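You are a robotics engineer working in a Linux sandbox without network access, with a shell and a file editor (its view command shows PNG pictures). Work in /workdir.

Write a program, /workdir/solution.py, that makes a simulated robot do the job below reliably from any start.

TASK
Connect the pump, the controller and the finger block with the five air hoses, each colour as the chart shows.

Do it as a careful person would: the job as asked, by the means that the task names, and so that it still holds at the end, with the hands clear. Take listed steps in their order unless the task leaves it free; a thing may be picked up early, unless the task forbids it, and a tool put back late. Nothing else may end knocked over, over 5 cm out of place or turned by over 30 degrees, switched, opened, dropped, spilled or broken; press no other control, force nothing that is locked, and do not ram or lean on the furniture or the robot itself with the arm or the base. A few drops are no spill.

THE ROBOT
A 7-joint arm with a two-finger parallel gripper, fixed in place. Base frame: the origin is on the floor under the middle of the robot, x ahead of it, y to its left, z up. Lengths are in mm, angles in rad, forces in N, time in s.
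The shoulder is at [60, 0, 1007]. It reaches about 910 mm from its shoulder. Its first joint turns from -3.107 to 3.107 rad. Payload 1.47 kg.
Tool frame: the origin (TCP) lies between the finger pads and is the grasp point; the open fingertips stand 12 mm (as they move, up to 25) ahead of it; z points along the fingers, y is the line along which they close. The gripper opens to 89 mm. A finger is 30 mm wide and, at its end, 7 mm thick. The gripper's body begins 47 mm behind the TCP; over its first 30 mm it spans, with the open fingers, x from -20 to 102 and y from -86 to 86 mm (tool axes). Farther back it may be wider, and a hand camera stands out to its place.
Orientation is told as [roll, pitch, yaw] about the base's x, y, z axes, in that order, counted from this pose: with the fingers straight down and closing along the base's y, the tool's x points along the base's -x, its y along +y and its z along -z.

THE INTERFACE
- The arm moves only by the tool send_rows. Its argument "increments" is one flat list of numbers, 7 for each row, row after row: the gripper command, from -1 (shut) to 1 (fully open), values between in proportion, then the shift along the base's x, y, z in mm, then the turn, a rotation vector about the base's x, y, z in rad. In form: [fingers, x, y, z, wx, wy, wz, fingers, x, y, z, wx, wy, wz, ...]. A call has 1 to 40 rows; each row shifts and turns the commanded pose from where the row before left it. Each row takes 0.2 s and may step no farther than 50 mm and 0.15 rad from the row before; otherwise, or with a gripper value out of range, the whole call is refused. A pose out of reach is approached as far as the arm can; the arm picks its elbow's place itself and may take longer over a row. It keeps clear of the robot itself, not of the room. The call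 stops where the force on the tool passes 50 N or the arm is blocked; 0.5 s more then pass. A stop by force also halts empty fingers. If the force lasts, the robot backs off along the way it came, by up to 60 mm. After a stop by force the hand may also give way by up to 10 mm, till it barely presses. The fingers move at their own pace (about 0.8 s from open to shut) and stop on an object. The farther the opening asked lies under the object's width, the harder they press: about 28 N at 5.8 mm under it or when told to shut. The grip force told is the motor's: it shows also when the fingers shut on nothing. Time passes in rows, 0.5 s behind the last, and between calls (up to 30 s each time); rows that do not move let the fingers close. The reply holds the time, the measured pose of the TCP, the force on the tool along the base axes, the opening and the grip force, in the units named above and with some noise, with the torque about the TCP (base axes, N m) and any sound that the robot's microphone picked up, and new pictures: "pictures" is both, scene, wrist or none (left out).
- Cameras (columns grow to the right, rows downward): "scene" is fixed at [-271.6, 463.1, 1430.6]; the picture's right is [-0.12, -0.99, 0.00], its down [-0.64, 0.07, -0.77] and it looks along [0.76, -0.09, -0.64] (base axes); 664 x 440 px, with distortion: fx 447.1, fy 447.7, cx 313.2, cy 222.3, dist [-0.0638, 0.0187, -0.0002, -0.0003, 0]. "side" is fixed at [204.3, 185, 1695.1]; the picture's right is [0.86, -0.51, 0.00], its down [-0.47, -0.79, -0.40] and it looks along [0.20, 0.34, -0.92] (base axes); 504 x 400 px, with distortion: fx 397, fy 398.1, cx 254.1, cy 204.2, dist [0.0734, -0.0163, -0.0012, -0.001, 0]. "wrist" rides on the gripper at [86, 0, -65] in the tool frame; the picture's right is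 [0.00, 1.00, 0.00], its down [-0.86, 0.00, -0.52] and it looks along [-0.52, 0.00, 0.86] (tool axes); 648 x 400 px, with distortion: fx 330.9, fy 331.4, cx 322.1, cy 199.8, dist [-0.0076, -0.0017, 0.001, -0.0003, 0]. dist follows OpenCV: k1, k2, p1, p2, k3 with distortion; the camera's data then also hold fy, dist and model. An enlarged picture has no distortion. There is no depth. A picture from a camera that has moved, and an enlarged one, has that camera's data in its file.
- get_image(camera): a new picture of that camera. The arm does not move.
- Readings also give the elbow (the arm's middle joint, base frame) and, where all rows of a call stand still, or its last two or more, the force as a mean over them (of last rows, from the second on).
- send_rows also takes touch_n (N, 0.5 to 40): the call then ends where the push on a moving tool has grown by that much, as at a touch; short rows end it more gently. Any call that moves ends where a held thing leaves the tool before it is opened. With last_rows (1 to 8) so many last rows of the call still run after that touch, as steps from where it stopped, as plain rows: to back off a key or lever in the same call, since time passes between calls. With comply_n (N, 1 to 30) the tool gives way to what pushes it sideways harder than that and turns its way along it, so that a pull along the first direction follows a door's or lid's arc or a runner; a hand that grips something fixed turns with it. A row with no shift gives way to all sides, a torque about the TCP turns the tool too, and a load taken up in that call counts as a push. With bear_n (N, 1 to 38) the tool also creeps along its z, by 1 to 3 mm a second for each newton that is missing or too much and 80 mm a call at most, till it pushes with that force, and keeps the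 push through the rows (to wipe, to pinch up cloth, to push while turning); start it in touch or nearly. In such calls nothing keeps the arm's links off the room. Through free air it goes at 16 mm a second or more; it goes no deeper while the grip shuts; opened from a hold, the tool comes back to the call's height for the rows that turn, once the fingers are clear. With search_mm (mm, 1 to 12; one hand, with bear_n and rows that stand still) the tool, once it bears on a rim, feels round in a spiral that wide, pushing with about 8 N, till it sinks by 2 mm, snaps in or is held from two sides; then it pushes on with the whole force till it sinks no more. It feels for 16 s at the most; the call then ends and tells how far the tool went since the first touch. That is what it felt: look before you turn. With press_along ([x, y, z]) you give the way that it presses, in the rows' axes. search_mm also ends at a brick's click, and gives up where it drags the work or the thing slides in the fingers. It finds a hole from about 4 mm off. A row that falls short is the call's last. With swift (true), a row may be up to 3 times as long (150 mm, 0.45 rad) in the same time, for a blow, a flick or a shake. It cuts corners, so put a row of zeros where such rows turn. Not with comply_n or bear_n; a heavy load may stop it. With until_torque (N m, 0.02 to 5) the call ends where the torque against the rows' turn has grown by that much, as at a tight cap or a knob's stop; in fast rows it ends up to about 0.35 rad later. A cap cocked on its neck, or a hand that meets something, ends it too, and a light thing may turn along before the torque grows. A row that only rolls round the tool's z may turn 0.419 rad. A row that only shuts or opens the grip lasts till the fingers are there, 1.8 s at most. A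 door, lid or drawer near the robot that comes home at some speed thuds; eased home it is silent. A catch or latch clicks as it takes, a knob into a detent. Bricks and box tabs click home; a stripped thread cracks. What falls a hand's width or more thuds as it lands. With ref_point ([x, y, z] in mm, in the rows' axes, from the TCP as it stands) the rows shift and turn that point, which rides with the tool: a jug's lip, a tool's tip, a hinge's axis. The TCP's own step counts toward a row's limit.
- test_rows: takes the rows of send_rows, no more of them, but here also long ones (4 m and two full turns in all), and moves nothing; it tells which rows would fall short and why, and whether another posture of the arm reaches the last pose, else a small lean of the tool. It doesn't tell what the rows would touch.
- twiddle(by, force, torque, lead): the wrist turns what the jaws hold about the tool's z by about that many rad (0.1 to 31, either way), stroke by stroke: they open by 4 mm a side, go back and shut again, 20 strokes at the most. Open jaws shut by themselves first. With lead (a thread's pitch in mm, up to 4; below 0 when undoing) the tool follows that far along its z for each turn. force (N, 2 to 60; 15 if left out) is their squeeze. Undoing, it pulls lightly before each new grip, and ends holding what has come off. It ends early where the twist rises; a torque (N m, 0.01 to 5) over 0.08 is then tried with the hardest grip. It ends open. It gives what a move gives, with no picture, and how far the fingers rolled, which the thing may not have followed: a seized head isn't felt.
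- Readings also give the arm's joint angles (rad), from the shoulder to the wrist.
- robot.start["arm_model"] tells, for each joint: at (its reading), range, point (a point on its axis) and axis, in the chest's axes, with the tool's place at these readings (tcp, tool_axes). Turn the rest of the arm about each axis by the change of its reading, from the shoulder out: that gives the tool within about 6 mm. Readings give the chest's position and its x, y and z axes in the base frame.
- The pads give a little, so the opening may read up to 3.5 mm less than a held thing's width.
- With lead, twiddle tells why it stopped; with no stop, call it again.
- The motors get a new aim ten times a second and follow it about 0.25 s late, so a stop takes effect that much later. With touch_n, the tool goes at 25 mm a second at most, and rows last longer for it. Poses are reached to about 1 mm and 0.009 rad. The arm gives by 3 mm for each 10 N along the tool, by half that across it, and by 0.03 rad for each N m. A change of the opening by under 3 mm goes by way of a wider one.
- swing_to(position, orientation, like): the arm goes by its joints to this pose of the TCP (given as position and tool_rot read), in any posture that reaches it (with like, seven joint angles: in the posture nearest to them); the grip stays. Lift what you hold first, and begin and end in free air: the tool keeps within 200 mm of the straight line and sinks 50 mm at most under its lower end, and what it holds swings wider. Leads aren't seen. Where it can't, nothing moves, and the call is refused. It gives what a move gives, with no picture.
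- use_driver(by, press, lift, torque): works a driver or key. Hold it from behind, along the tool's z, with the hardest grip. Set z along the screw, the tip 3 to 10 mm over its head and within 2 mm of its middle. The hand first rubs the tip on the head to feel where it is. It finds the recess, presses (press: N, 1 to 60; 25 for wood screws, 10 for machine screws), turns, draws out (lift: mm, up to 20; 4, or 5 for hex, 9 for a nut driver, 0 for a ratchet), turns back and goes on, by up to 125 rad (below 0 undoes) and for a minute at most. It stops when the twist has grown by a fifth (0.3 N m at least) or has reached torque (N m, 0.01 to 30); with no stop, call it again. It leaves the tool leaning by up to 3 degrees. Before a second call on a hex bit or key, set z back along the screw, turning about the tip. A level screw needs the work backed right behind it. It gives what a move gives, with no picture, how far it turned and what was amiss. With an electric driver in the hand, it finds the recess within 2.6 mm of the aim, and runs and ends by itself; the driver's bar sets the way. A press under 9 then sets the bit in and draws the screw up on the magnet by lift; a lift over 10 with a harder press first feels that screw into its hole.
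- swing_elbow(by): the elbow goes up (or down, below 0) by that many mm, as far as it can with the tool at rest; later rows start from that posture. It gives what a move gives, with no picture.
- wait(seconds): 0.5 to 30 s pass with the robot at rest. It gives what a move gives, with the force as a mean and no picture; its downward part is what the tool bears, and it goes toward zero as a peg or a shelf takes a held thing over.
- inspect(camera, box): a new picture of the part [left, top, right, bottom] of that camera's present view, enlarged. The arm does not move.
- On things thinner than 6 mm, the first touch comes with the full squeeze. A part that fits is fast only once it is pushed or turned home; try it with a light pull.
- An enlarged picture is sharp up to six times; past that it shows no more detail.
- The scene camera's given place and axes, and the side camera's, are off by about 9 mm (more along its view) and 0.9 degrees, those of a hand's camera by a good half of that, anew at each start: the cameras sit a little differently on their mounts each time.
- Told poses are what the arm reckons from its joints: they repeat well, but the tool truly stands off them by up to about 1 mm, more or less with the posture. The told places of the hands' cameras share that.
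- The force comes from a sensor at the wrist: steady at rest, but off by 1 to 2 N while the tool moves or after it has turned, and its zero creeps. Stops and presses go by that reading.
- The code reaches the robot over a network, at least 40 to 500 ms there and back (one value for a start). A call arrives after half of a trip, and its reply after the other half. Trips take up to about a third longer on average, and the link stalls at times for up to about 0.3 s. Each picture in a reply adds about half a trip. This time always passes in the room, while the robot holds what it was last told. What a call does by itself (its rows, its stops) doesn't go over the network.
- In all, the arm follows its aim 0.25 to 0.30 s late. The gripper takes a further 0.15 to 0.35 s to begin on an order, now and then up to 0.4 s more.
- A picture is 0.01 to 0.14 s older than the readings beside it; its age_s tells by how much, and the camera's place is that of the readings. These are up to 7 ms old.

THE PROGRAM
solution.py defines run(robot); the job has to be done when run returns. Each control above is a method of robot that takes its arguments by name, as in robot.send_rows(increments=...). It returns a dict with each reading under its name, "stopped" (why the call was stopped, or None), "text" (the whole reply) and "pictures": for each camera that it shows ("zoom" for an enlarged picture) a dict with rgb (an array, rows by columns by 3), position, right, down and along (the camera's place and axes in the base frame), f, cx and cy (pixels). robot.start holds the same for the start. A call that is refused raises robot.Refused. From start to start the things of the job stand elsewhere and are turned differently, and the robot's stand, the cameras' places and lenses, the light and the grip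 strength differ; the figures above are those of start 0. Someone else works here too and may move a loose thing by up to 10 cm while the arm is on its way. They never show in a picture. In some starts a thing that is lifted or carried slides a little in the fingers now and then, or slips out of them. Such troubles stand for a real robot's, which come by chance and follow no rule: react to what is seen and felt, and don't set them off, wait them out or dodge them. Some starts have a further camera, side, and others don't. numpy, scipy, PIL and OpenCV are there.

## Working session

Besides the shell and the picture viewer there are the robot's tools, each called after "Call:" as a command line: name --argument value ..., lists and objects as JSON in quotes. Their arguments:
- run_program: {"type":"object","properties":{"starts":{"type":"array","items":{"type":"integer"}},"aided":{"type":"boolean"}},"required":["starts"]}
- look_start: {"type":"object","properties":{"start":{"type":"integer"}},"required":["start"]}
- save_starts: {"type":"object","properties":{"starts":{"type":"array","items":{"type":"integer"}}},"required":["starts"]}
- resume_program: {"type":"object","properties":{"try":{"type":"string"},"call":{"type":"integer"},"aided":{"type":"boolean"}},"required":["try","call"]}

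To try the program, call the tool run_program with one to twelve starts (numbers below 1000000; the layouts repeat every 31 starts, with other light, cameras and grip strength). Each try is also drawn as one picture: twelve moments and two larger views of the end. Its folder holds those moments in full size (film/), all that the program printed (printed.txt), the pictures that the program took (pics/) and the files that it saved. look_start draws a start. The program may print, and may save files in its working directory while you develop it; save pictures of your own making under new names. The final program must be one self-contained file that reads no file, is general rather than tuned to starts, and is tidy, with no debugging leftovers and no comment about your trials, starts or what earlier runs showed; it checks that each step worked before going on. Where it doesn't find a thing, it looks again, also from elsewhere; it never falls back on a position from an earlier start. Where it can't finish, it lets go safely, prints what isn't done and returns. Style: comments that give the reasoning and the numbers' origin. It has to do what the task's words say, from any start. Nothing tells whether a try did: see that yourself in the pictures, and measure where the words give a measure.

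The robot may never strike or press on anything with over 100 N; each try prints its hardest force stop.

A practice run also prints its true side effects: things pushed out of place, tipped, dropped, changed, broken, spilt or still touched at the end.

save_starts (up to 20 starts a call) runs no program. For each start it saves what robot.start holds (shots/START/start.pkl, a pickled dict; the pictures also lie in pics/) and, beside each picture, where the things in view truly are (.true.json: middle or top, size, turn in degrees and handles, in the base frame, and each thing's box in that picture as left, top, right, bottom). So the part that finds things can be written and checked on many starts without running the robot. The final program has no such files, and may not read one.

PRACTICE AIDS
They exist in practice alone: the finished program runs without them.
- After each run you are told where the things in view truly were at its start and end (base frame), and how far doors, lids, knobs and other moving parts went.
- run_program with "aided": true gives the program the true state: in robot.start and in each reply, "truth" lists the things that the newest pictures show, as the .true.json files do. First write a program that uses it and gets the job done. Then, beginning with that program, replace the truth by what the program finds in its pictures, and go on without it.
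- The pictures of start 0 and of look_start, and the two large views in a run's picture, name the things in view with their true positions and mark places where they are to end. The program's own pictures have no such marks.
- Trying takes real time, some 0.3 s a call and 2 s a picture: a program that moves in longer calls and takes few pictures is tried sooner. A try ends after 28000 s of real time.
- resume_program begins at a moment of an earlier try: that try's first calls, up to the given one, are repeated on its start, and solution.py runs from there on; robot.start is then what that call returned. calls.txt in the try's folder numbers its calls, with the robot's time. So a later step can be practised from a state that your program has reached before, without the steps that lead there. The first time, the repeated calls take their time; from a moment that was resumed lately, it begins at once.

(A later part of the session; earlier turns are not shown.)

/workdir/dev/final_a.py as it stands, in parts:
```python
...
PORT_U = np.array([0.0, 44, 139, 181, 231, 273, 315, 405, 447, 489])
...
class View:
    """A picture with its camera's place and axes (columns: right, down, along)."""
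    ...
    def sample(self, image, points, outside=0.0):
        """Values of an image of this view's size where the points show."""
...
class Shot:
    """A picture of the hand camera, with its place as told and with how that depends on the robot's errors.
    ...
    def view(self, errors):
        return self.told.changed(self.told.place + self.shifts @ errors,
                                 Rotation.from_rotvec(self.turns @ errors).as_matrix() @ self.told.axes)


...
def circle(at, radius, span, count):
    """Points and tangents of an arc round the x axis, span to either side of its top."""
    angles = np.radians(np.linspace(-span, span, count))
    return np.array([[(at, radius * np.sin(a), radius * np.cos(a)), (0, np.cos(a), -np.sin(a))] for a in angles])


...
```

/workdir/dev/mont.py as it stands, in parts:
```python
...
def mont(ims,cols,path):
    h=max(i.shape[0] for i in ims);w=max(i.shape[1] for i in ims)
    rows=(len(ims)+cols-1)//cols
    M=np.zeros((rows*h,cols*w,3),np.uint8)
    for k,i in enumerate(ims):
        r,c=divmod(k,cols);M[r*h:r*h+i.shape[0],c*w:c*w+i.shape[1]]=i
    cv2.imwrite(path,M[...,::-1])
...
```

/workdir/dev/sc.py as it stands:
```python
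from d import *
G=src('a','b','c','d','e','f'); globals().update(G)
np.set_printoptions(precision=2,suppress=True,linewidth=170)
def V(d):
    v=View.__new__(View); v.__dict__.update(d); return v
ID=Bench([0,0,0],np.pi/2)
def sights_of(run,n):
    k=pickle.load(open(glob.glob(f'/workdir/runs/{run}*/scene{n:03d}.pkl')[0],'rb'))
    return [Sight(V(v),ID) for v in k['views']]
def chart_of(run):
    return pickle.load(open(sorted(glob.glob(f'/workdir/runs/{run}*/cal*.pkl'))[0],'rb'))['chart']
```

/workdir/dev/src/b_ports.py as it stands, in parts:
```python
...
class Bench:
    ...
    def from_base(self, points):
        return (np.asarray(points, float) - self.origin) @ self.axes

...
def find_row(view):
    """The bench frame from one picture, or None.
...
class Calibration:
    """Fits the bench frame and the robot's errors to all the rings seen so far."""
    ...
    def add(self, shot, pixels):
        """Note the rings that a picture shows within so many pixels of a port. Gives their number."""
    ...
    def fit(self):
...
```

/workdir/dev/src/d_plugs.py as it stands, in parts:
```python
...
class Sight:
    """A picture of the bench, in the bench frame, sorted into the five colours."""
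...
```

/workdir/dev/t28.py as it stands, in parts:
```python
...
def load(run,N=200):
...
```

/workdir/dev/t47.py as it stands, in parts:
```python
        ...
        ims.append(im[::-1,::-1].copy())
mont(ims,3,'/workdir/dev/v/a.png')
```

View /workdir/dev/v/z191.png

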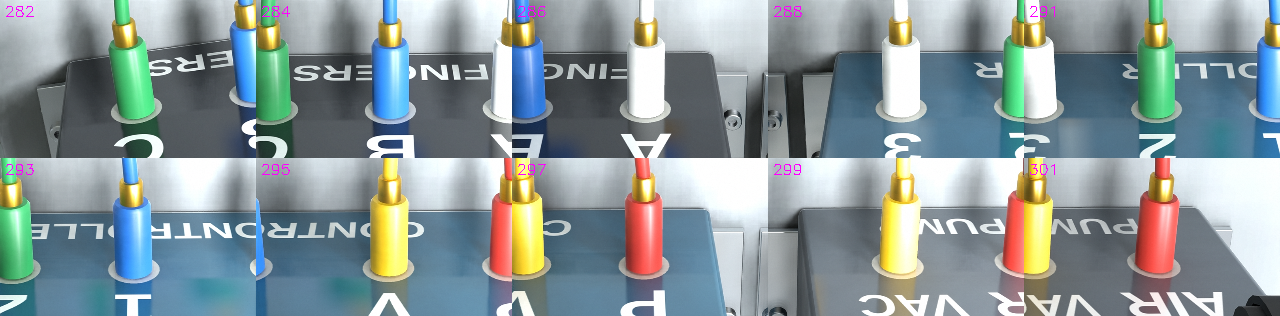

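View /workdir/runs/033_start171/film.png

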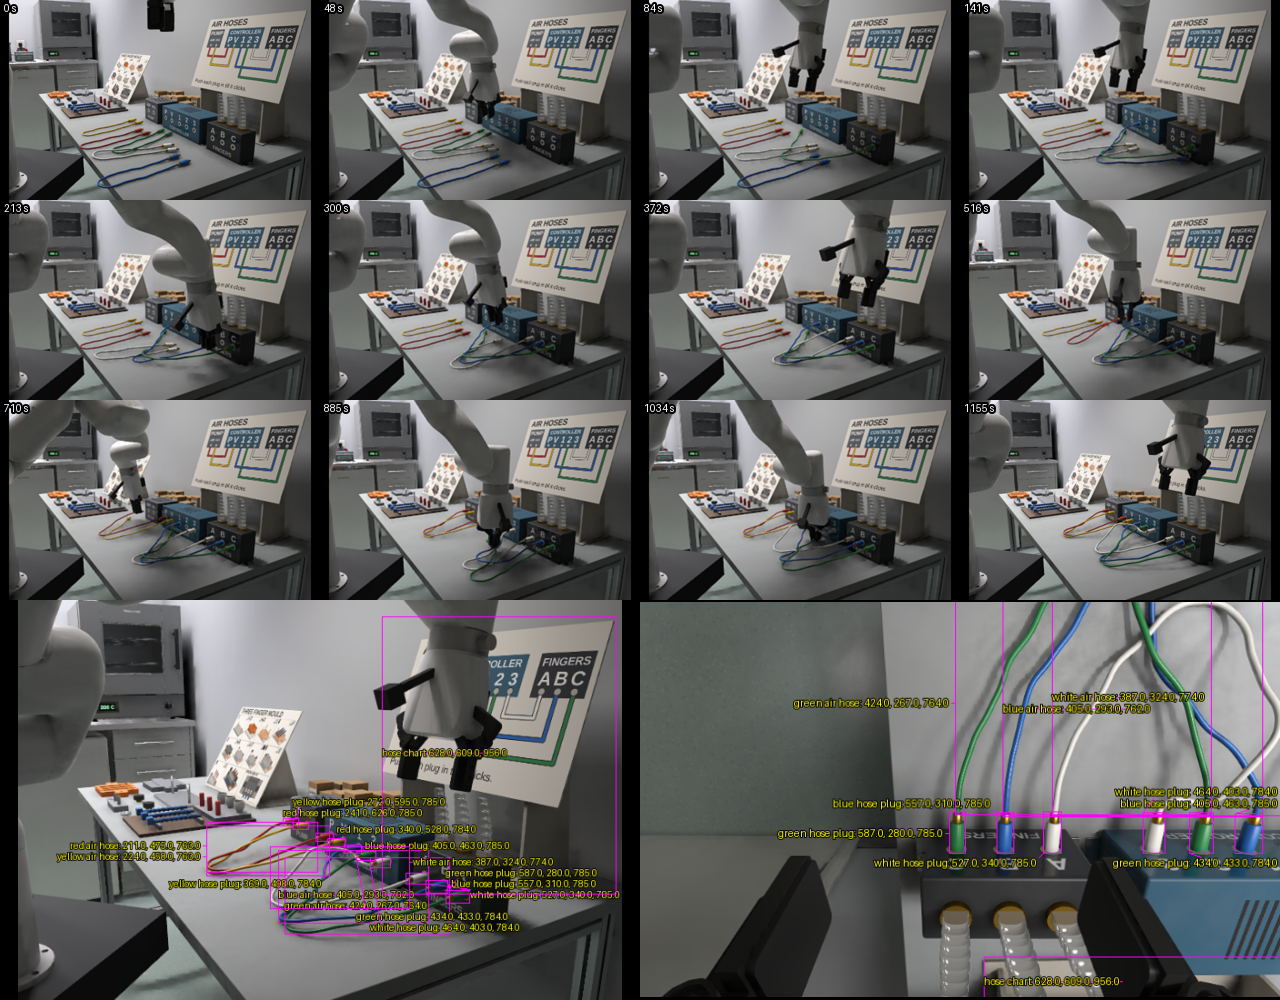

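Call:
run_program --starts '[176,159,178,179,180,181]'

```text
start 176: the program ran to its end; ended at 886 s after 361 calls; force stops 0; side effects: none; picture: runs/034_start176/film.png
truly, at the start (base frame, mm): red air hose middle [326.0, -6.0, 745.0]; red hose plug middle [461.0, 55.0, 752.0], turned -75.0 degrees; red hose plug middle [457.0, -29.0, 747.0], turned -81.0 degrees; yellow air hose middle [394.0, 69.0, 743.0]; yellow hose plug middle [527.0, 100.0, 746.0], turned -84.0 degrees; yellow hose plug middle [532.0, 55.0, 746.0], turned -84.0 degrees; blue air hose middle [356.0, -299.0, 743.0]; blue hose plug middle [471.0, -223.0, 746.0], turned -66.0 degrees; blue hose plug middle [490.0, -265.0, 746.0], turned -66.0 degrees; green air hose middle [395.0, -18.0, 746.0]; green hose plug middle [533.0, 7.0, 746.0], turned -86.0 degrees; green hose plug middle [527.0, -62.0, 746.0], turned -101.0 degrees; white air hose middle [415.0, -93.0, 748.0]; white hose plug middle [550.0, -114.0, 746.0], turned -105.0 degrees; white hose plug middle [540.0, -146.0, 747.0], turned -106.0 degrees
truly, at the end (base frame, mm): red air hose middle [476.0, 79.0, 773.0]; red hose plug middle [563.0, 222.0, 785.0], turned -88.0 degrees; red hose plug middle [563.0, 83.0, 785.0], turned -90.0 degrees; yellow air hose middle [433.0, 115.0, 758.0]; yellow hose plug middle [563.0, 178.0, 784.0], turned -90.0 degrees; yellow hose plug middle [563.0, 42.0, 784.0], turned -91.0 degrees; blue air hose middle [455.0, -117.0, 764.0]; blue hose plug middle [563.0, -225.0, 785.0], turned -91.0 degrees; blue hose plug middle [563.0, -9.0, 785.0], turned -89.0 degrees; green air hose middle [482.0, -107.0, 775.0]; green hose plug middle [563.0, -266.0, 785.0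], turned -93.0 degrees; green hose plug middle [563.0, -51.0, 784.0], turned -90.0 degrees; white air hose middle [453.0, -84.0, 762.0]; white hose plug middle [563.0, -93.0, 785.0], turned -89.0 degrees; white hose plug middle [563.0, -182.0, 785.0], turned -92.0 degrees; vent riser middle [478.0, 450.0, 775.0], turned -90.0 degrees
All ten plugs are in their ports.

start 159: the program ran to its end; ended at 882 s after 360 calls; force stops 0; side effects: none; picture: runs/034_start159/film.png
truly, at the start (base frame, mm): red air hose middle [185.0, 349.0, 744.0]; red hose plug middle [304.0, 411.0, 746.0], turned -71.0 degrees; red hose plug middle [317.0, 391.0, 746.0], turned -66.0 degrees; yellow air hose middle [142.0, 394.0, 744.0]; yellow hose plug middle [233.0, 498.0, 746.0], turned -51.0 degrees; yellow hose plug middle [258.0, 464.0, 746.0], turned -48.0 degrees; blue air hose middle [484.0, 150.0, 743.0]; blue hose plug middle [576.0, 238.0, 749.0], turned -62.0 degrees; blue hose plug middle [569.0, 257.0, 746.0], turned -31.0 degrees; green air hose middle [290.0, 328.0, 743.0]; green hose plug middle [400.0, 409.0, 746.0], turned -63.0 degrees; green hose plug middle [421.0, 368.0, 746.0], turned -63.0 degrees; white air hose middle [465.0, 195.0, 746.0]; white hose plug middle [460.0, 333.0, 746.0], turned -3.0 degrees; white hose plug middle [485.0, 328.0, 746.0], turned 0.0 degrees; hose chart middle [655.0, 554.0, 956.0], turned -47.0 degrees
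truly, at the end (base frame, mm): red air hose middle [241.0, 457.0, 763.0]; red hose plug middle [375.0, 492.0, 785.0], turned -45.0 degrees; red hose plug middle [276.0, 591.0, 785.0], turned -46.0 degrees; yellow air hose middle [261.0, 420.0, 764.0]; yellow hose plug middle [307.0, 559.0, 785.0], turned -46.0 degrees; yellow hose plug middle [404.0, 463.0, 785.0], turned -45.0 degrees; blue air hose middle [453.0, 271.0, 769.0]; blue hose plug middle [593.0, 275.0, 785.0], turned -45.0 degrees; blue hose plug middle [440.0, 427.0, 785.0], turned -43.0 degrees; green air hose middle [449.0, 247.0, 765.0]; green hose plug middle [470.0, 398.0, 785.0], turned -45.0 degrees; green hose plug middle [622.0, 245.0, 785.0], turned -46.0 degrees; white air hose middle [438.0, 242.0, 760.0]; white hose plug middle [500.0, 368.0, 785.0], turned -44.0 degrees; white hose plug middle [563.0, 304.0, 785.0], turned -44.0 degrees; vent riser middle [55.0, 692.0, 775.0], turned -45.0 degrees
All ten plugs are in their ports.

start 178: the program ran to its end; ended at 1759 s after 697 calls; force stops 0; side effects: none; picture: runs/034_start178/film.png
truly, at the start (base frame, mm): red air hose middle [212.0, 405.0, 744.0]; red hose plug middle [333.0, 468.0, 746.0], turned -72.0 degrees; red hose plug middle [349.0, 424.0, 746.0], turned -71.0 degrees; yellow air hose middle [214.0, 418.0, 746.0]; yellow hose plug middle [231.0, 553.0, 746.0], turned -16.0 degrees; yellow hose plug middle [274.0, 542.0, 747.0], turned -23.0 degrees; blue air hose middle [471.0, 186.0, 743.0]; blue hose plug middle [565.0, 287.0, 746.0], turned -53.0 degrees; blue hose plug middle [593.0, 250.0, 746.0], turned -53.0 degrees; green air hose middle [325.0, 347.0, 743.0]; green hose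 plug middle [435.0, 430.0, 746.0], turned -63.0 degrees; green hose plug middle [456.0, 389.0, 746.0], turned -63.0 degrees; white air hose middle [408.0, 248.0, 743.0]; white hose plug middle [492.0, 356.0, 746.0], turned -47.0 degrees; white hose plug middle [523.0, 322.0, 746.0], turned -47.0 degrees; hose chart middle [652.0, 608.0, 956.0], turned -46.0 degrees
truly, at the end (base frame, mm): red air hose middle [261.0, 498.0, 761.0]; red hose plug middle [312.0, 626.0, 785.0], turned -45.0 degrees; red hose plug middle [410.0, 528.0, 785.0], turned -45.0 degrees; yellow air hose middle [298.0, 456.0, 760.0]; yellow hose plug middle [343.0, 595.0, 785.0], turned -45.0 degrees; yellow hose plug middle [440.0, 498.0, 785.0], turned -46.0 degrees; blue air hose middle [486.0, 292.0, 780.0]; blue hose plug middle [476.0, 462.0, 785.0], turned -44.0 degrees; blue hose plug middle [628.0, 310.0, 784.0], turned -45.0 degrees; green air hose middle [492.0, 273.0, 769.0]; green hose plug middle [505.0, 433.0, 785.0], turned -44.0 degrees; green hose plug middle [658.0, 280.0, 785.0], turned -45.0 degrees; white air hose middle [473.0, 277.0, 760.0]; white hose plug middle [535.0, 403.0, 785.0], turned -45.0 degrees; white hose plug middle [598.0, 340.0, 785.0], turned -45.0 degrees; hose chart middle [652.0, 608.0, 956.0], turned -46.0 degrees
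All ten plugs are in their ports.

start 179: the program ran to its end; ended at 1536 s after 588 calls; force stops 0; side effects: none; picture: runs/034_start179/film.png
truly, at the start (base frame, mm): red air hose middle [273.0, 420.0, 743.0]; red hose plug middle [362.0, 525.0, 746.0], turned -50.0 degrees; red hose plug middle [392.0, 489.0, 746.0], turned -50.0 degrees; yellow air hose middle [149.0, 404.0, 743.0]; yellow hose plug middle [239.0, 508.0, 746.0], turned -50.0 degrees; yellow hose plug middle [268.0, 473.0, 746.0], turned -50.0 degrees; blue air hose middle [496.0, 171.0, 743.0]; blue hose plug middle [594.0, 268.0, 746.0], turned -55.0 degrees; blue hose plug middle [620.0, 231.0, 746.0], turned -55.0 degrees; green air hose middle [376.0, 333.0, 743.0]; green hose plug middle [439.0, 454.0, 746.0], turned -36.0 degrees; green hose plug middle [477.0, 428.0, 746.0], turned -36.0 degrees; white air hose middle [434.0, 288.0, 743.0]; white hose plug middle [508.0, 404.0, 746.0], turned -43.0 degrees; white hose plug middle [541.0, 372.0, 746.0], turned -43.0 degrees; finger core middle [10.0, 653.0, 767.0], turned -45.0 degrees
truly, at the end (base frame, mm): red air hose middle [262.0, 495.0, 754.0]; red hose plug middle [312.0, 626.0, 785.0], turned -45.0 degrees; red hose plug middle [391.0, 559.0, 747.0], turned -47.0 degrees; yellow air hose middle [252.0, 496.0, 754.0]; yellow hose plug middle [343.0, 595.0, 785.0], turned -46.0 degrees; yellow hose plug middle [370.0, 568.0, 747.0], turned -50.0 degrees; blue air hose middle [473.0, 290.0, 765.0]; blue hose plug middle [475.0, 462.0, 785.0], turned -44.0 degrees; blue hose plug middle [628.0, 310.0, 785.0], turned -45.0 degrees; green air hose middle [486.0, 277.0, 766.0]; green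 hose plug middle [505.0, 433.0, 785.0], turned -44.0 degrees; green hose plug middle [658.0, 280.0, 784.0], turned -46.0 degrees; white air hose middle [473.0, 278.0, 760.0]; white hose plug middle [535.0, 403.0, 784.0], turned -45.0 degrees; white hose plug middle [598.0, 340.0, 785.0], turned -45.0 degrees; vent riser middle [91.0, 727.0, 775.0], turned -45.0 degrees
Not done: no way was found to get the remaining plugs in. Ports not connected: P, V.

start 180: the program ran to its end; ended at 555 s after 240 calls; force stops 0; side effects: none; picture: runs/034_start180/film.png
truly, at the start (base frame, mm): red air hose middle [207.0, 517.0, 743.0]; red hose plug middle [330.0, 578.0, 746.0], turned -73.0 degrees; red hose plug middle [343.0, 534.0, 746.0], turned -73.0 degrees; yellow air hose middle [136.0, 592.0, 743.0]; yellow hose plug middle [253.0, 664.0, 746.0], turned -68.0 degrees; yellow hose plug middle [270.0, 621.0, 746.0], turned -68.0 degrees; blue air hose middle [469.0, 305.0, 743.0]; blue hose plug middle [572.0, 396.0, 746.0], turned -58.0 degrees; blue hose plug middle [597.0, 357.0, 746.0], turned -58.0 degrees; green air hose middle [312.0, 400.0, 743.0]; green hose plug middle [385.0, 517.0, 746.0], turned -41.0 degrees; green hose plug middle [419.0, 486.0, 746.0], turned -41.0 degrees; white air hose middle [363.0, 323.0, 743.0]; white hose plug middle [455.0, 425.0, 746.0], turned -51.0 degrees; white hose plug middle [484.0, 389.0, 746.0], turned -51.0 degrees; hose chart middle [671.0, 628.0, 956.0], turned -52.0 degrees
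truly, at the end (base frame, mm): red air hose middle [280.0, 545.0, 763.0]; red hose plug middle [312.0, 696.0, 785.0], turned -44.0 degrees; red hose plug middle [410.0, 598.0, 785.0], turned -45.0 degrees; yellow air hose middle [290.0, 535.0, 764.0]; yellow hose plug middle [343.0, 665.0, 785.0], turned -45.0 degrees; yellow hose plug middle [440.0, 569.0, 785.0], turned -45.0 degrees; blue air hose middle [464.0, 368.0, 766.0]; blue hose plug middle [475.0, 533.0, 785.0], turned -44.0 degrees; blue hose plug middle [628.0, 381.0, 785.0], turned -45.0 degrees; green air hose middle [493.0, 339.0, 767.0]; green hose plug middle [505.0, 504.0, 785.0], turned -46.0 degrees; green hose plug middle [658.0, 351.0, 785.0], turned -46.0 degrees; white air hose middle [477.0, 344.0, 761.0]; white hose plug middle [535.0, 474.0, 785.0], turned -45.0 degrees; white hose plug middle [598.0, 410.0, 785.0], turned -45.0 degrees; hose chart middle [671.0, 628.0, 956.0], turned -52.0 degrees
All ten plugs are in their ports.

start 181: the program ran to its end; ended at 959 s after 392 calls; force stops 0; side effects: none; picture: runs/034_start181/film.png
truly, at the start (base frame, mm): red air hose middle [214.0, 482.0, 746.0]; red hose plug middle [327.0, 539.0, 747.0], turned 124.0 degrees; red hose plug middle [351.0, 504.0, 748.0], turned 95.0 degrees; yellow air hose middle [289.0, 484.0, 744.0]; yellow hose plug middle [309.0, 623.0, 746.0], turned -18.0 degrees; yellow hose plug middle [366.0, 598.0, 746.0], turned -21.0 degrees; blue air hose middle [499.0, 221.0, 743.0]; blue hose plug middle [577.0, 335.0, 746.0], turned -44.0 degrees; blue hose plug middle [610.0, 302.0, 746.0], turned -44.0 degrees; green air hose middle [302.0, 388.0, 744.0]; green hose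 plug middle [392.0, 477.0, 747.0], turned -58.0 degrees; green hose plug middle [419.0, 470.0, 746.0], turned -49.0 degrees; white air hose middle [464.0, 324.0, 743.0]; white hose plug middle [544.0, 435.0, 746.0], turned -45.0 degrees; white hose plug middle [576.0, 403.0, 746.0], turned -45.0 degrees
truly, at the end (base frame, mm): red air hose middle [267.0, 556.0, 766.0]; red hose plug middle [410.0, 598.0, 784.0], turned 135.0 degrees; red hose plug middle [312.0, 697.0, 784.0], turned 135.0 degrees; yellow air hose middle [376.0, 507.0, 769.0]; yellow hose plug middle [343.0, 665.0, 785.0], turned -45.0 degrees; yellow hose plug middle [440.0, 568.0, 785.0], turned 130.0 degrees; blue air hose middle [468.0, 367.0, 759.0]; blue hose plug middle [475.0, 533.0, 784.0], turned -44.0 degrees; blue hose plug middle [628.0, 381.0, 785.0], turned -46.0 degrees; green air hose middle [495.0, 401.0, 772.0]; green hose plug middle [657.0, 352.0, 785.0], turned -49.0 degrees; green hose plug middle [505.0, 503.0, 785.0], turned -44.0 degrees; white air hose middle [473.0, 348.0, 763.0]; white hose plug middle [535.0, 474.0, 785.0], turned -45.0 degrees; white hose plug middle [598.0, 410.0, 785.0], turned -45.0 degrees; hose chart middle [625.0, 687.0, 956.0], turned -52.0 degrees
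All ten plugs are in their ports.
```

View /workdir/runs/034_start179/film.png

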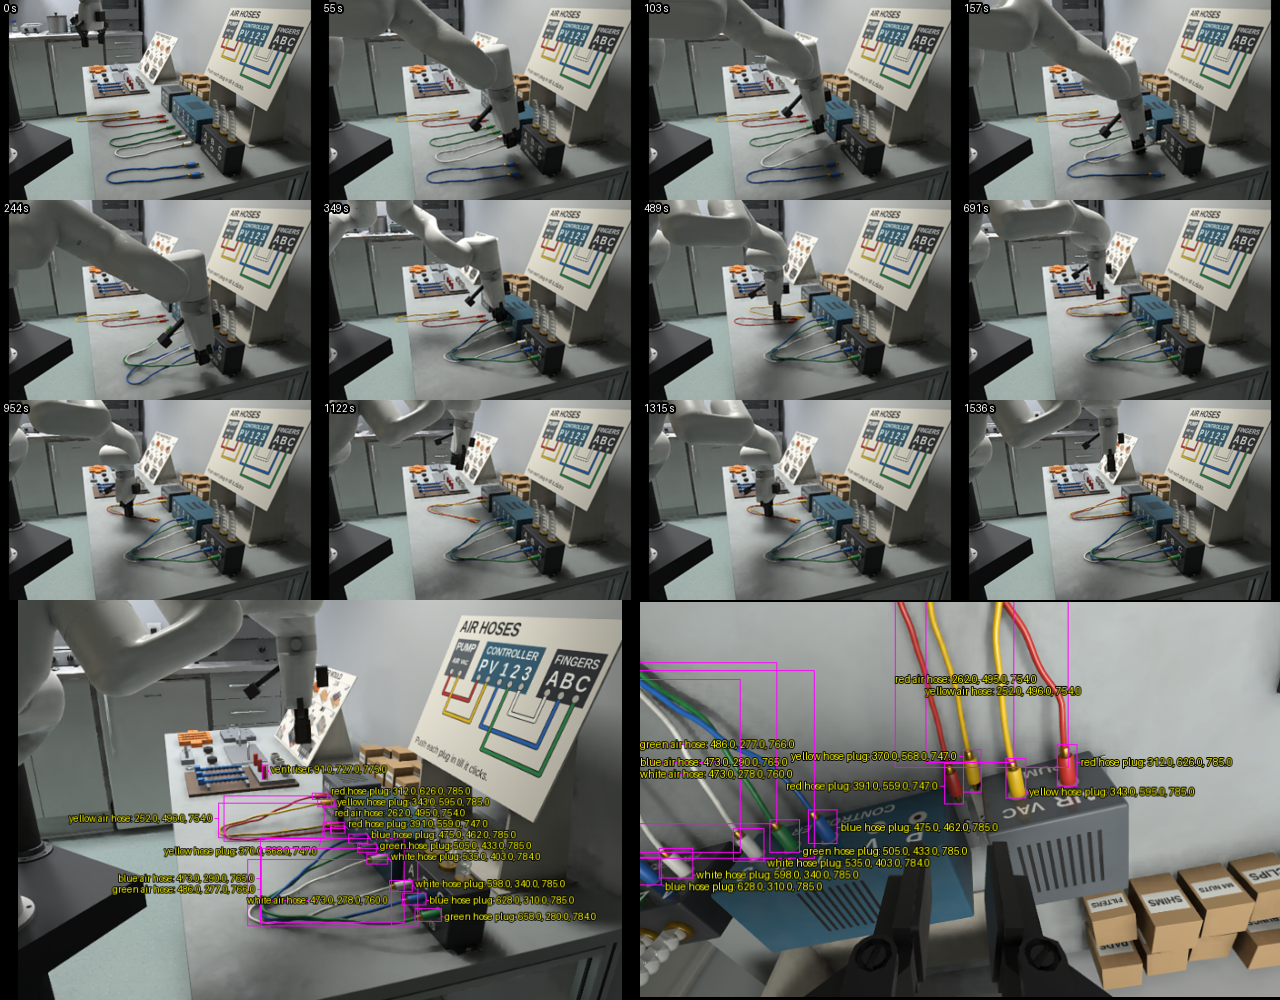

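View /workdir/runs/034_start178/film.png

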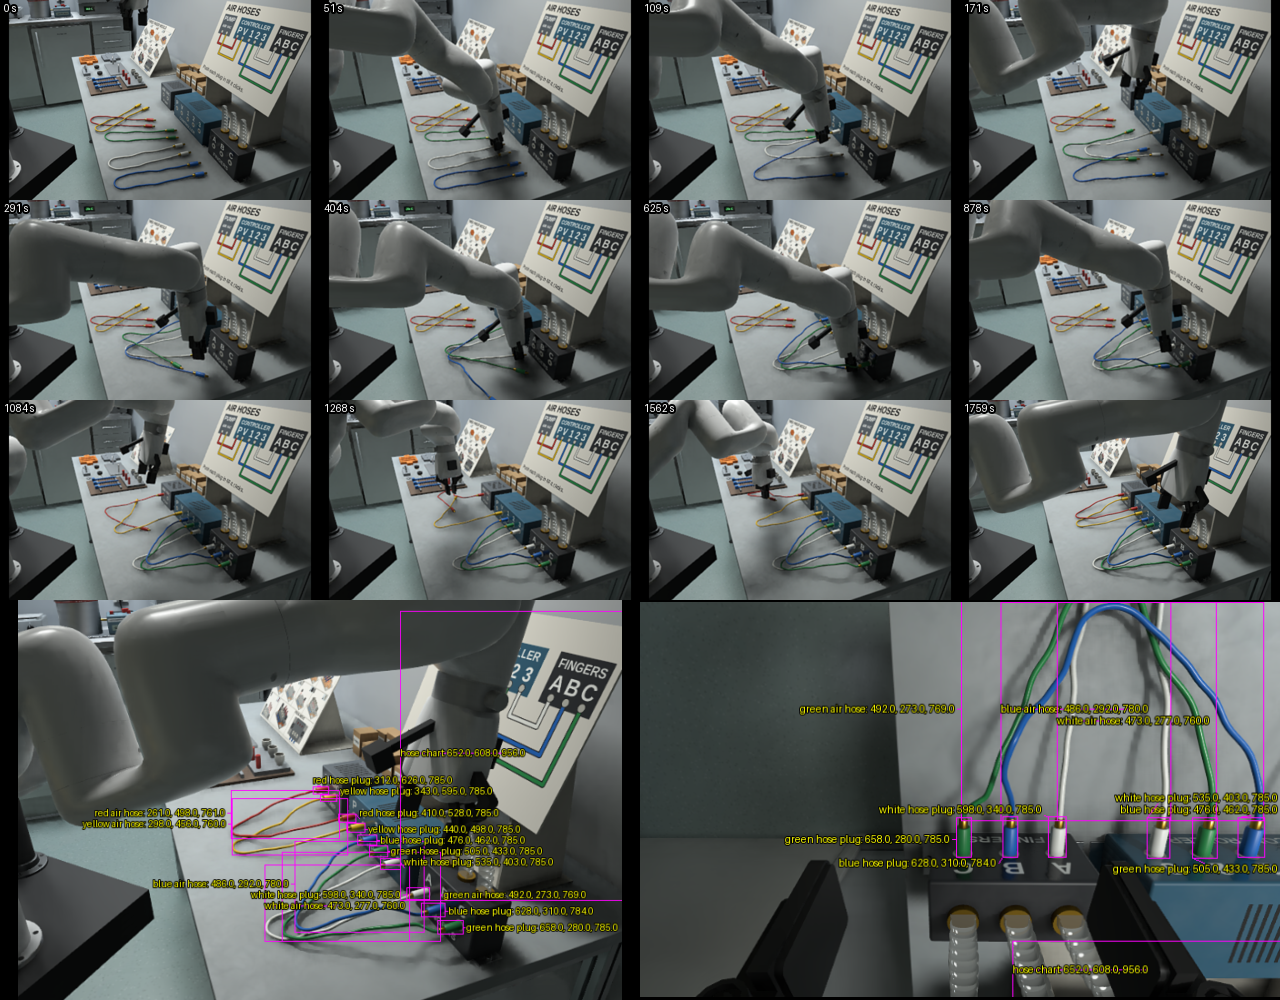

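```bash
cd /workdir; ls runs/034_start179/pics | grep png | sed 's/_wrist.png//; s/_zoom.png/z/' | tr '\n' ' '; echo; cat runs/034_start179/pics/$(ls runs/034_start179/pics | grep wrist.json | tail -1); echo; cat dev/d.py dev/vis.py dev/mont.py
```

```text
000_scene.png 000_side.png 000 001 002 003 005 006 007 009 010 013 014 015 016 025z 034 036 037 038 040 049z 061 062 063 065 066 078 079 080 081 083 084 085 093z 103 104 105 106 107 115z 125 126 127 128 131 137z 146 147 148 150 151 158z 167 168 169 170 173 179z 188 189 190 191 192 200 201 202 203 204 206 207 218 219 220 221 222 223 224 235 236 237 238 239 241 243 255 256 257 258 259 260 263 274 275 276 278 279 280 281 285 286 287 288 289 290 291 298z 307 308 309 310 311 322 323 324 325 326 327 328 339 340 341 342 343 344 345 353 354 355 356 357 358 359 367 368 369 370 371 372 373 378 379 380 381 383 384 385 392 393 394 395 396 397 398 406 407 408 409 410 411 412 420 421 422 423 424 425 426 431 432 433 434 435 436 437 445 446 447 448 449 450 451 456 457 458 459 460 461 462 470 471 472 473 474 475 476 483 484 486 487 488 489 490 494 495 496 497 498 499 500 507 509 510 511 512 513 514 519 520 521 522 523 524 526 527 535 536 537 538 539 540 541 548 549 550 551 552 553 554 562 563 564 565 566 567 568 575 576 577 578 579 580 581 589 590 591 592 593 594 595 602 603 604 605 606 607 608 616 617 618 619 620 621 622 629 630 631 632 633 634 635 
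{"position": [238.4, 483.9, 898.0], "right": [-0.4738, 0.8806, -0.0059], "down": [0.7217, 0.3922, 0.5703], "along": [0.5046, 0.266, -0.8214], "f": 330.9, "cx": 322.1, "cy": 199.8, "fy": 331.4, "dist": [-0.0076, -0.0017, 0.001, -0.0003, 0], "model": "radial", "age_s": 0.086}
import sys,pickle,glob,os
sys.path.insert(0,'/workdir/dev')
import numpy as np,cv2
from mont import mont
from lay import plugs,ang
def src(*names):
    g={}
    for n in names:
        f=glob.glob(f'/workdir/dev/src/{n}_*.py')[0]
        exec(compile(open(f).read(),f,'exec'),g)
    return g
DATA={int(f.split('start')[1].split('/')[0]):f for f in sorted(glob.glob('/workdir/runs/00[78]_start*/data.pkl'))}
def data(s): return pickle.load(open(DATA[s],'rb'))
import numpy as np,cv2
PAL=np.array([[255,40,40],[255,220,0],[0,220,0],[40,110,255],[255,255,255]])
def draw(G,sc,grasps=(),k=1.5,paths=()):
    R=G['REGION'];C=G['CELL']
    occ=(sc.hoses>0.6)
    im=np.zeros(occ.shape[2:]+(3,))+30
    for l,h in enumerate(G['LEVELS']):
        for c in range(5): im[occ[c,l]]=PAL[c]*(0.45+0.55*h/46)
    im=cv2.resize(im.astype(np.uint8),None,fx=C*k,fy=C*k,interpolation=cv2.INTER_NEAREST)
    T=lambda p:(int((p[0]-R[0]+C/2)*k),int((p[1]-R[2]+C/2)*k))
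    for p in sc.loose+sc.seated:
        cv2.line(im,T(p.along(-22)),T(p.along(22)),(180,120,0),int(5*k)); cv2.line(im,T(p.along(-9)),T(p.along(7)),PAL[p.colour].tolist(),int(12*k))
    for u in G['PORT_U']: cv2.circle(im,T((u,3)),4,(200,200,200),1)
    for g in grasps:
        if g is None: continue
        for q in g.place+G['hand_points'](g.opening)[0]@g.axes.T: cv2.circle(im,T(q),0,(255,0,255),-1)
    for P in paths:
        for q in P: cv2.circle(im,T(q),2,(0,255,255),-1)
    return im[:int(315*k)][::-1].copy()
import sys,pickle,numpy as np,cv2
def mont(ims,cols,path):
    h=max(i.shape[0] for i in ims);w=max(i.shape[1] for i in ims)
    rows=(len(ims)+cols-1)//cols
    M=np.zeros((rows*h,cols*w,3),np.uint8)
    for k,i in enumerate(ims):
        r,c=divmod(k,cols);M[r*h:r*h+i.shape[0],c*w:c*w+i.shape[1]]=i
    cv2.imwrite(path,M[...,::-1])
if __name__=='__main__':
    cam=sys.argv[1];ims=[]
    for s in map(int,sys.argv[3:]):
        d=pickle.load(open(f'shots/{s}/start.pkl','rb'))
        if cam in d['pictures']:
            im=d['pictures'][cam]['rgb'].copy();cv2.putText(im,str(s),(5,25),0,.8,(255,0,255),2);ims.append(im)
    mont(ims,3,sys.argv[2])
```

```bash
cd /workdir/dev; cat > off.py <<'EOF'
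# offline views of a clean-build run, from its saved pictures
from sc import *
import json
def pic(run,n,kind='wrist'):
    f=glob.glob(f'/workdir/runs/{run}*/pics/{n:03d}_{kind}')[0:0] or glob.glob(f'/workdir/runs/{run}*/pics/{n:03d}_{kind}.png')
    d=json.load(open(f[0][:-3]+'json')); d['rgb']=cv2.imread(f[0])[...,::-1].copy(); return d
def shot(run,n):
    d=pic(run,n); return Shot(d,np.array(d['position']),np.zeros((6,7)))
def numbers(run): return sorted(int(os.path.basename(f)[:3]) for f in glob.glob(f'/workdir/runs/{run}*/pics/*_wrist.png'))
def calib(run):
    ns=numbers(run)[1:]
    i,rough=next((i,r) for i,n in enumerate(ns) if (r:=find_row(shot(run,n).told)) is not None)
    c=Calibration(rough)
    for n in ns[i+1:i+6]: c.add(shot(run,n),25)
    c.fit()
    for n in ns[i+7:i+25]: c.add(shot(run,n),12)
    c.fit(); return c
def groups(run,c):
    out=[];cur=[]
    for n in numbers(run)[8:]:
        v=View(pic(run,n)); h=c.bench.from_base(v.place)[2]
        if h>260 and (not cur or n-cur[-1]<4): cur.append(n)
        else:
            if len(cur)>=4: out.append(cur)
            cur=[n] if h>260 else []
    return out+([cur] if len(cur)>=4 else [])
def sights(run,c,ns): return [Sight(shot(run,n).view(c.errors),c.bench) for n in ns]
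def mosaic(S,u0,u1,k=1.0,h=3,f1=-380):
    u,f=np.meshgrid(np.arange(u0,u1,1/k),np.arange(25,f1,-1/k)); P=np.dstack([u,f,np.full_like(u,h)])
    best=np.full(u.shape,-1e9); im=np.zeros(u.shape+(3,),np.uint8)
    for s in S:
        v=s.view; ok=v.sample(s.unhidden,P)>0.9; w=np.where(ok,-np.abs(u-v.place[0]),-1e9)
        g=v.rgb.astype(np.float32); g=np.clip(g/np.median(g.reshape(-1,3),0)*130,0,255).astype(np.uint8)
        m=w>best; im[m]=v.sample(g,P)[m]; best=np.maximum(best,w)
    for x in PORT_U: cv2.circle(im,(int((x-u0)*k),int(25*k)),3,(255,0,255),-1)
    return im
if __name__=='__main__':
    run=sys.argv[1]; u0,u1,a,b,cols=map(int,sys.argv[2:7]); c=calib(run); ims=[]
    for g in groups(run,c):
        if a<=g[0]<=b:
            im=mosaic(sights(run,c,g),u0,u1,1280/cols/(u1-u0),f1=-330); cv2.putText(im,str(g[0]),(3,im.shape[0]-6),0,.6,(255,0,255),2); ims.append(im)
    mont(ims,cols,'/workdir/dev/v/a.png')
EOF
python3 off.py 034_start179 -70 250 165 520 6
```

```text
(no output)
```

View /workdir/dev/v/a.png

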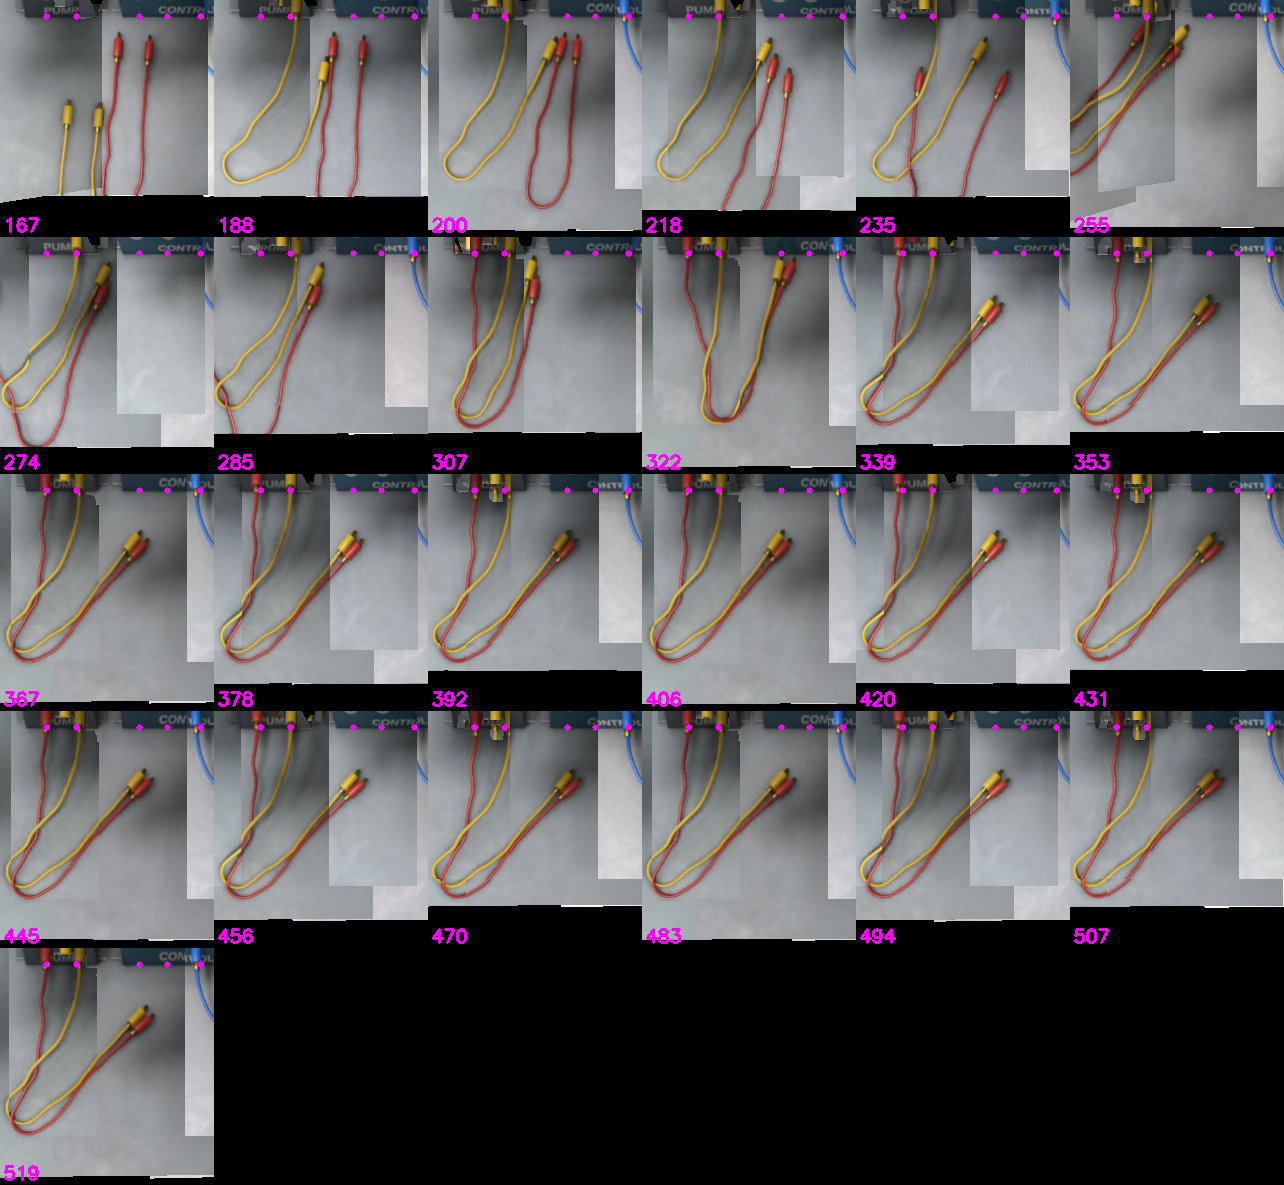

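```bash
cd /workdir/dev; python3 off.py 034_start178 170 620 60 440 6; cp v/a.png v/b.png;  python3 off.py 034_start178 -170 280 420 800 6
```

```text
(no output)
```

View /workdir/dev/v/b.png

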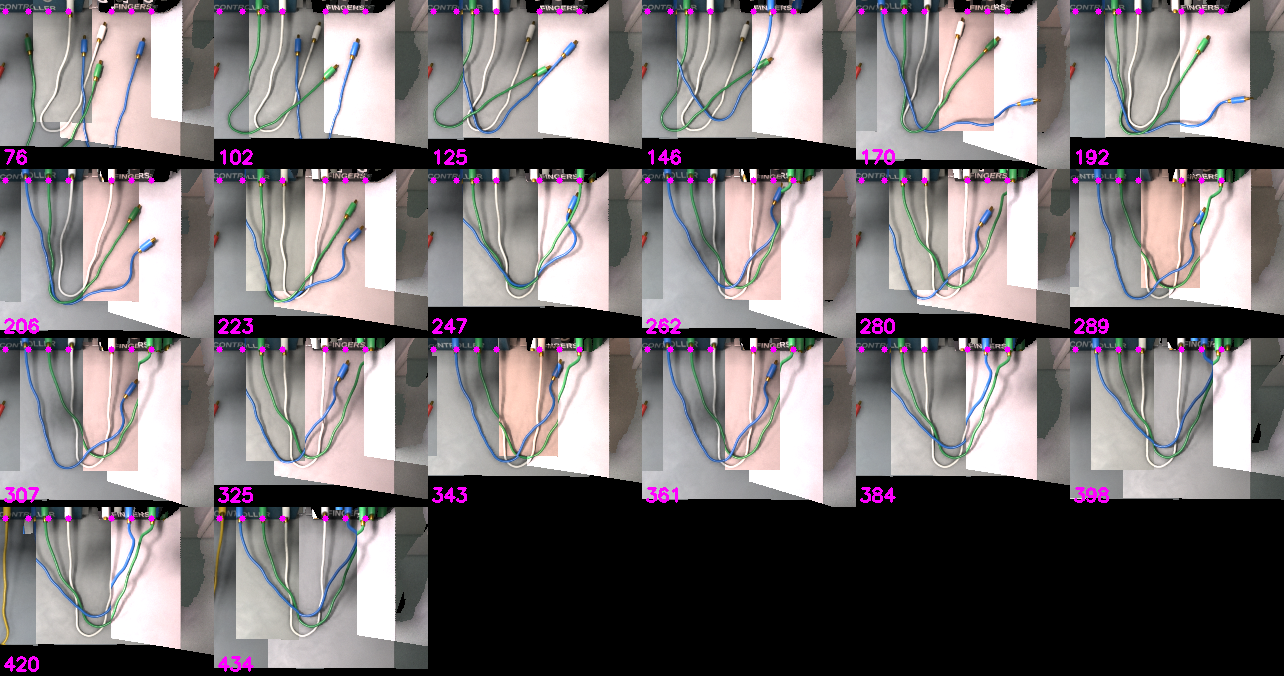

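View /workdir/dev/v/a.png

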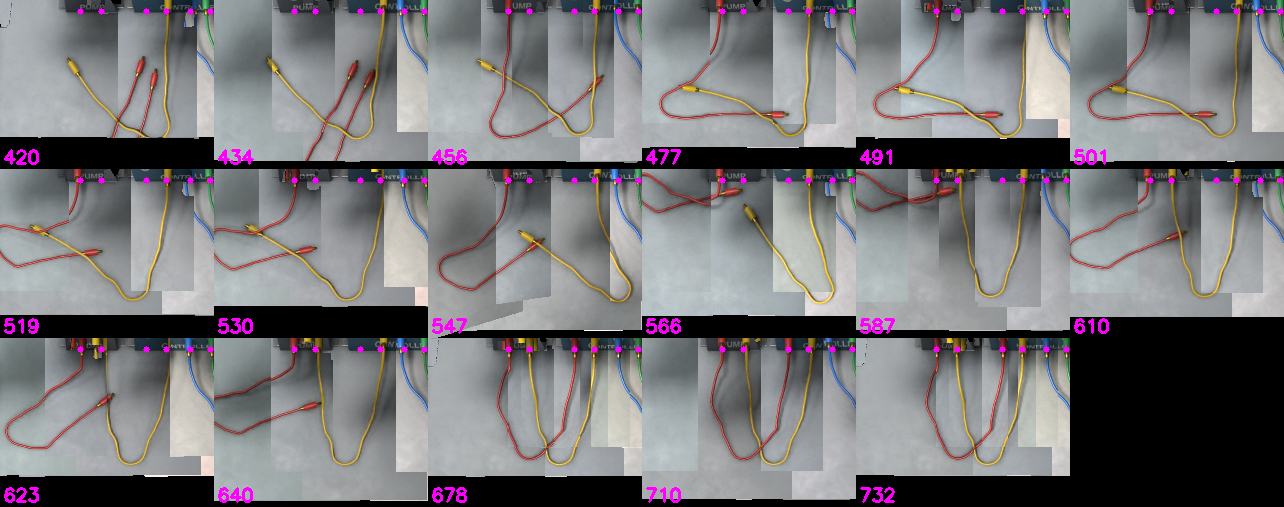

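```bash
cd /workdir; python3 - <<'EOF'
import glob, cv2, numpy as np, os
fs=[f for f in sorted(glob.glob('/workdir/runs/034_start178/pics/*.png')) if 128<=int(os.path.basename(f)[:3])<=169 or 283<=int(os.path.basename(f)[:3])<=360]
import json
keep=[]
for f in fs:
    d=json.load(open(f[:-3]+'json'))
    if 'zoom' in f or d['position'][2]<1000 or 146<=int(os.path.basename(f)[:3])<=147: keep.append(f)
print([os.path.basename(f) for f in keep])
ims=[cv2.resize(cv2.imread(f),(320,198)) for f in keep[:16]]
for im,f in zip(ims,keep): cv2.putText(im,f.split('/')[-1][:-4],(4,16),0,.5,(255,0,255),2)
while len(ims)%4: ims.append(ims[0]*0)
cv2.imwrite('/workdir/dev/v/a.png',np.vstack([np.hstack(ims[i:i+4]) for i in range(0,len(ims),4)]))
EOF
sed -n 118,160p runs/034_start178/calls.txt | tr '\n' ';'
```

```text
['129_wrist.png', '136_zoom.png', '146_wrist.png', '147_wrist.png', '151_wrist.png', '158_zoom.png', '286_wrist.png', '295_wrist.png', '302_zoom.png', '313_wrist.png', '320_zoom.png', '331_wrist.png', '338_zoom.png', '349_wrist.png', '356_zoom.png']
118 322.6 s send_rows;119 324.6 s send_rows;120 326.6 s send_rows;121 339.2 s send_rows;122 342.7 s send_rows;123 345.5 s send_rows;124 346.5 s send_rows;125 348.4 s send_rows;126 352.5 s send_rows;127 352.7 s inspect;128 356.4 s send_rows;129 360.1 s send_rows;130 361.6 s send_rows;131 363.4 s send_rows;132 365.4 s send_rows;133 366.9 s send_rows;134 368.4 s send_rows;135 370.2 s send_rows;136 371.3 s send_rows;137 372.6 s send_rows;138 374.4 s send_rows;139 376.4 s send_rows;140 378.2 s send_rows;141 380.2 s send_rows;142 382.0 s send_rows;143 384.0 s send_rows;144 397.2 s send_rows;145 400.8 s send_rows;146 403.9 s send_rows;147 405.6 s send_rows;148 408.7 s send_rows;149 408.9 s inspect;150 411.1 s send_rows;151 412.4 s send_rows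;152 415.3 s send_rows;153 418.1 s send_rows;154 420.0 s send_rows;155 420.9 s send_rows;156 422.9 s send_rows;157 424.2 s send_rows;158 425.9 s send_rows;159 427.7 s send_rows;160 429.7 s send_rows;
```

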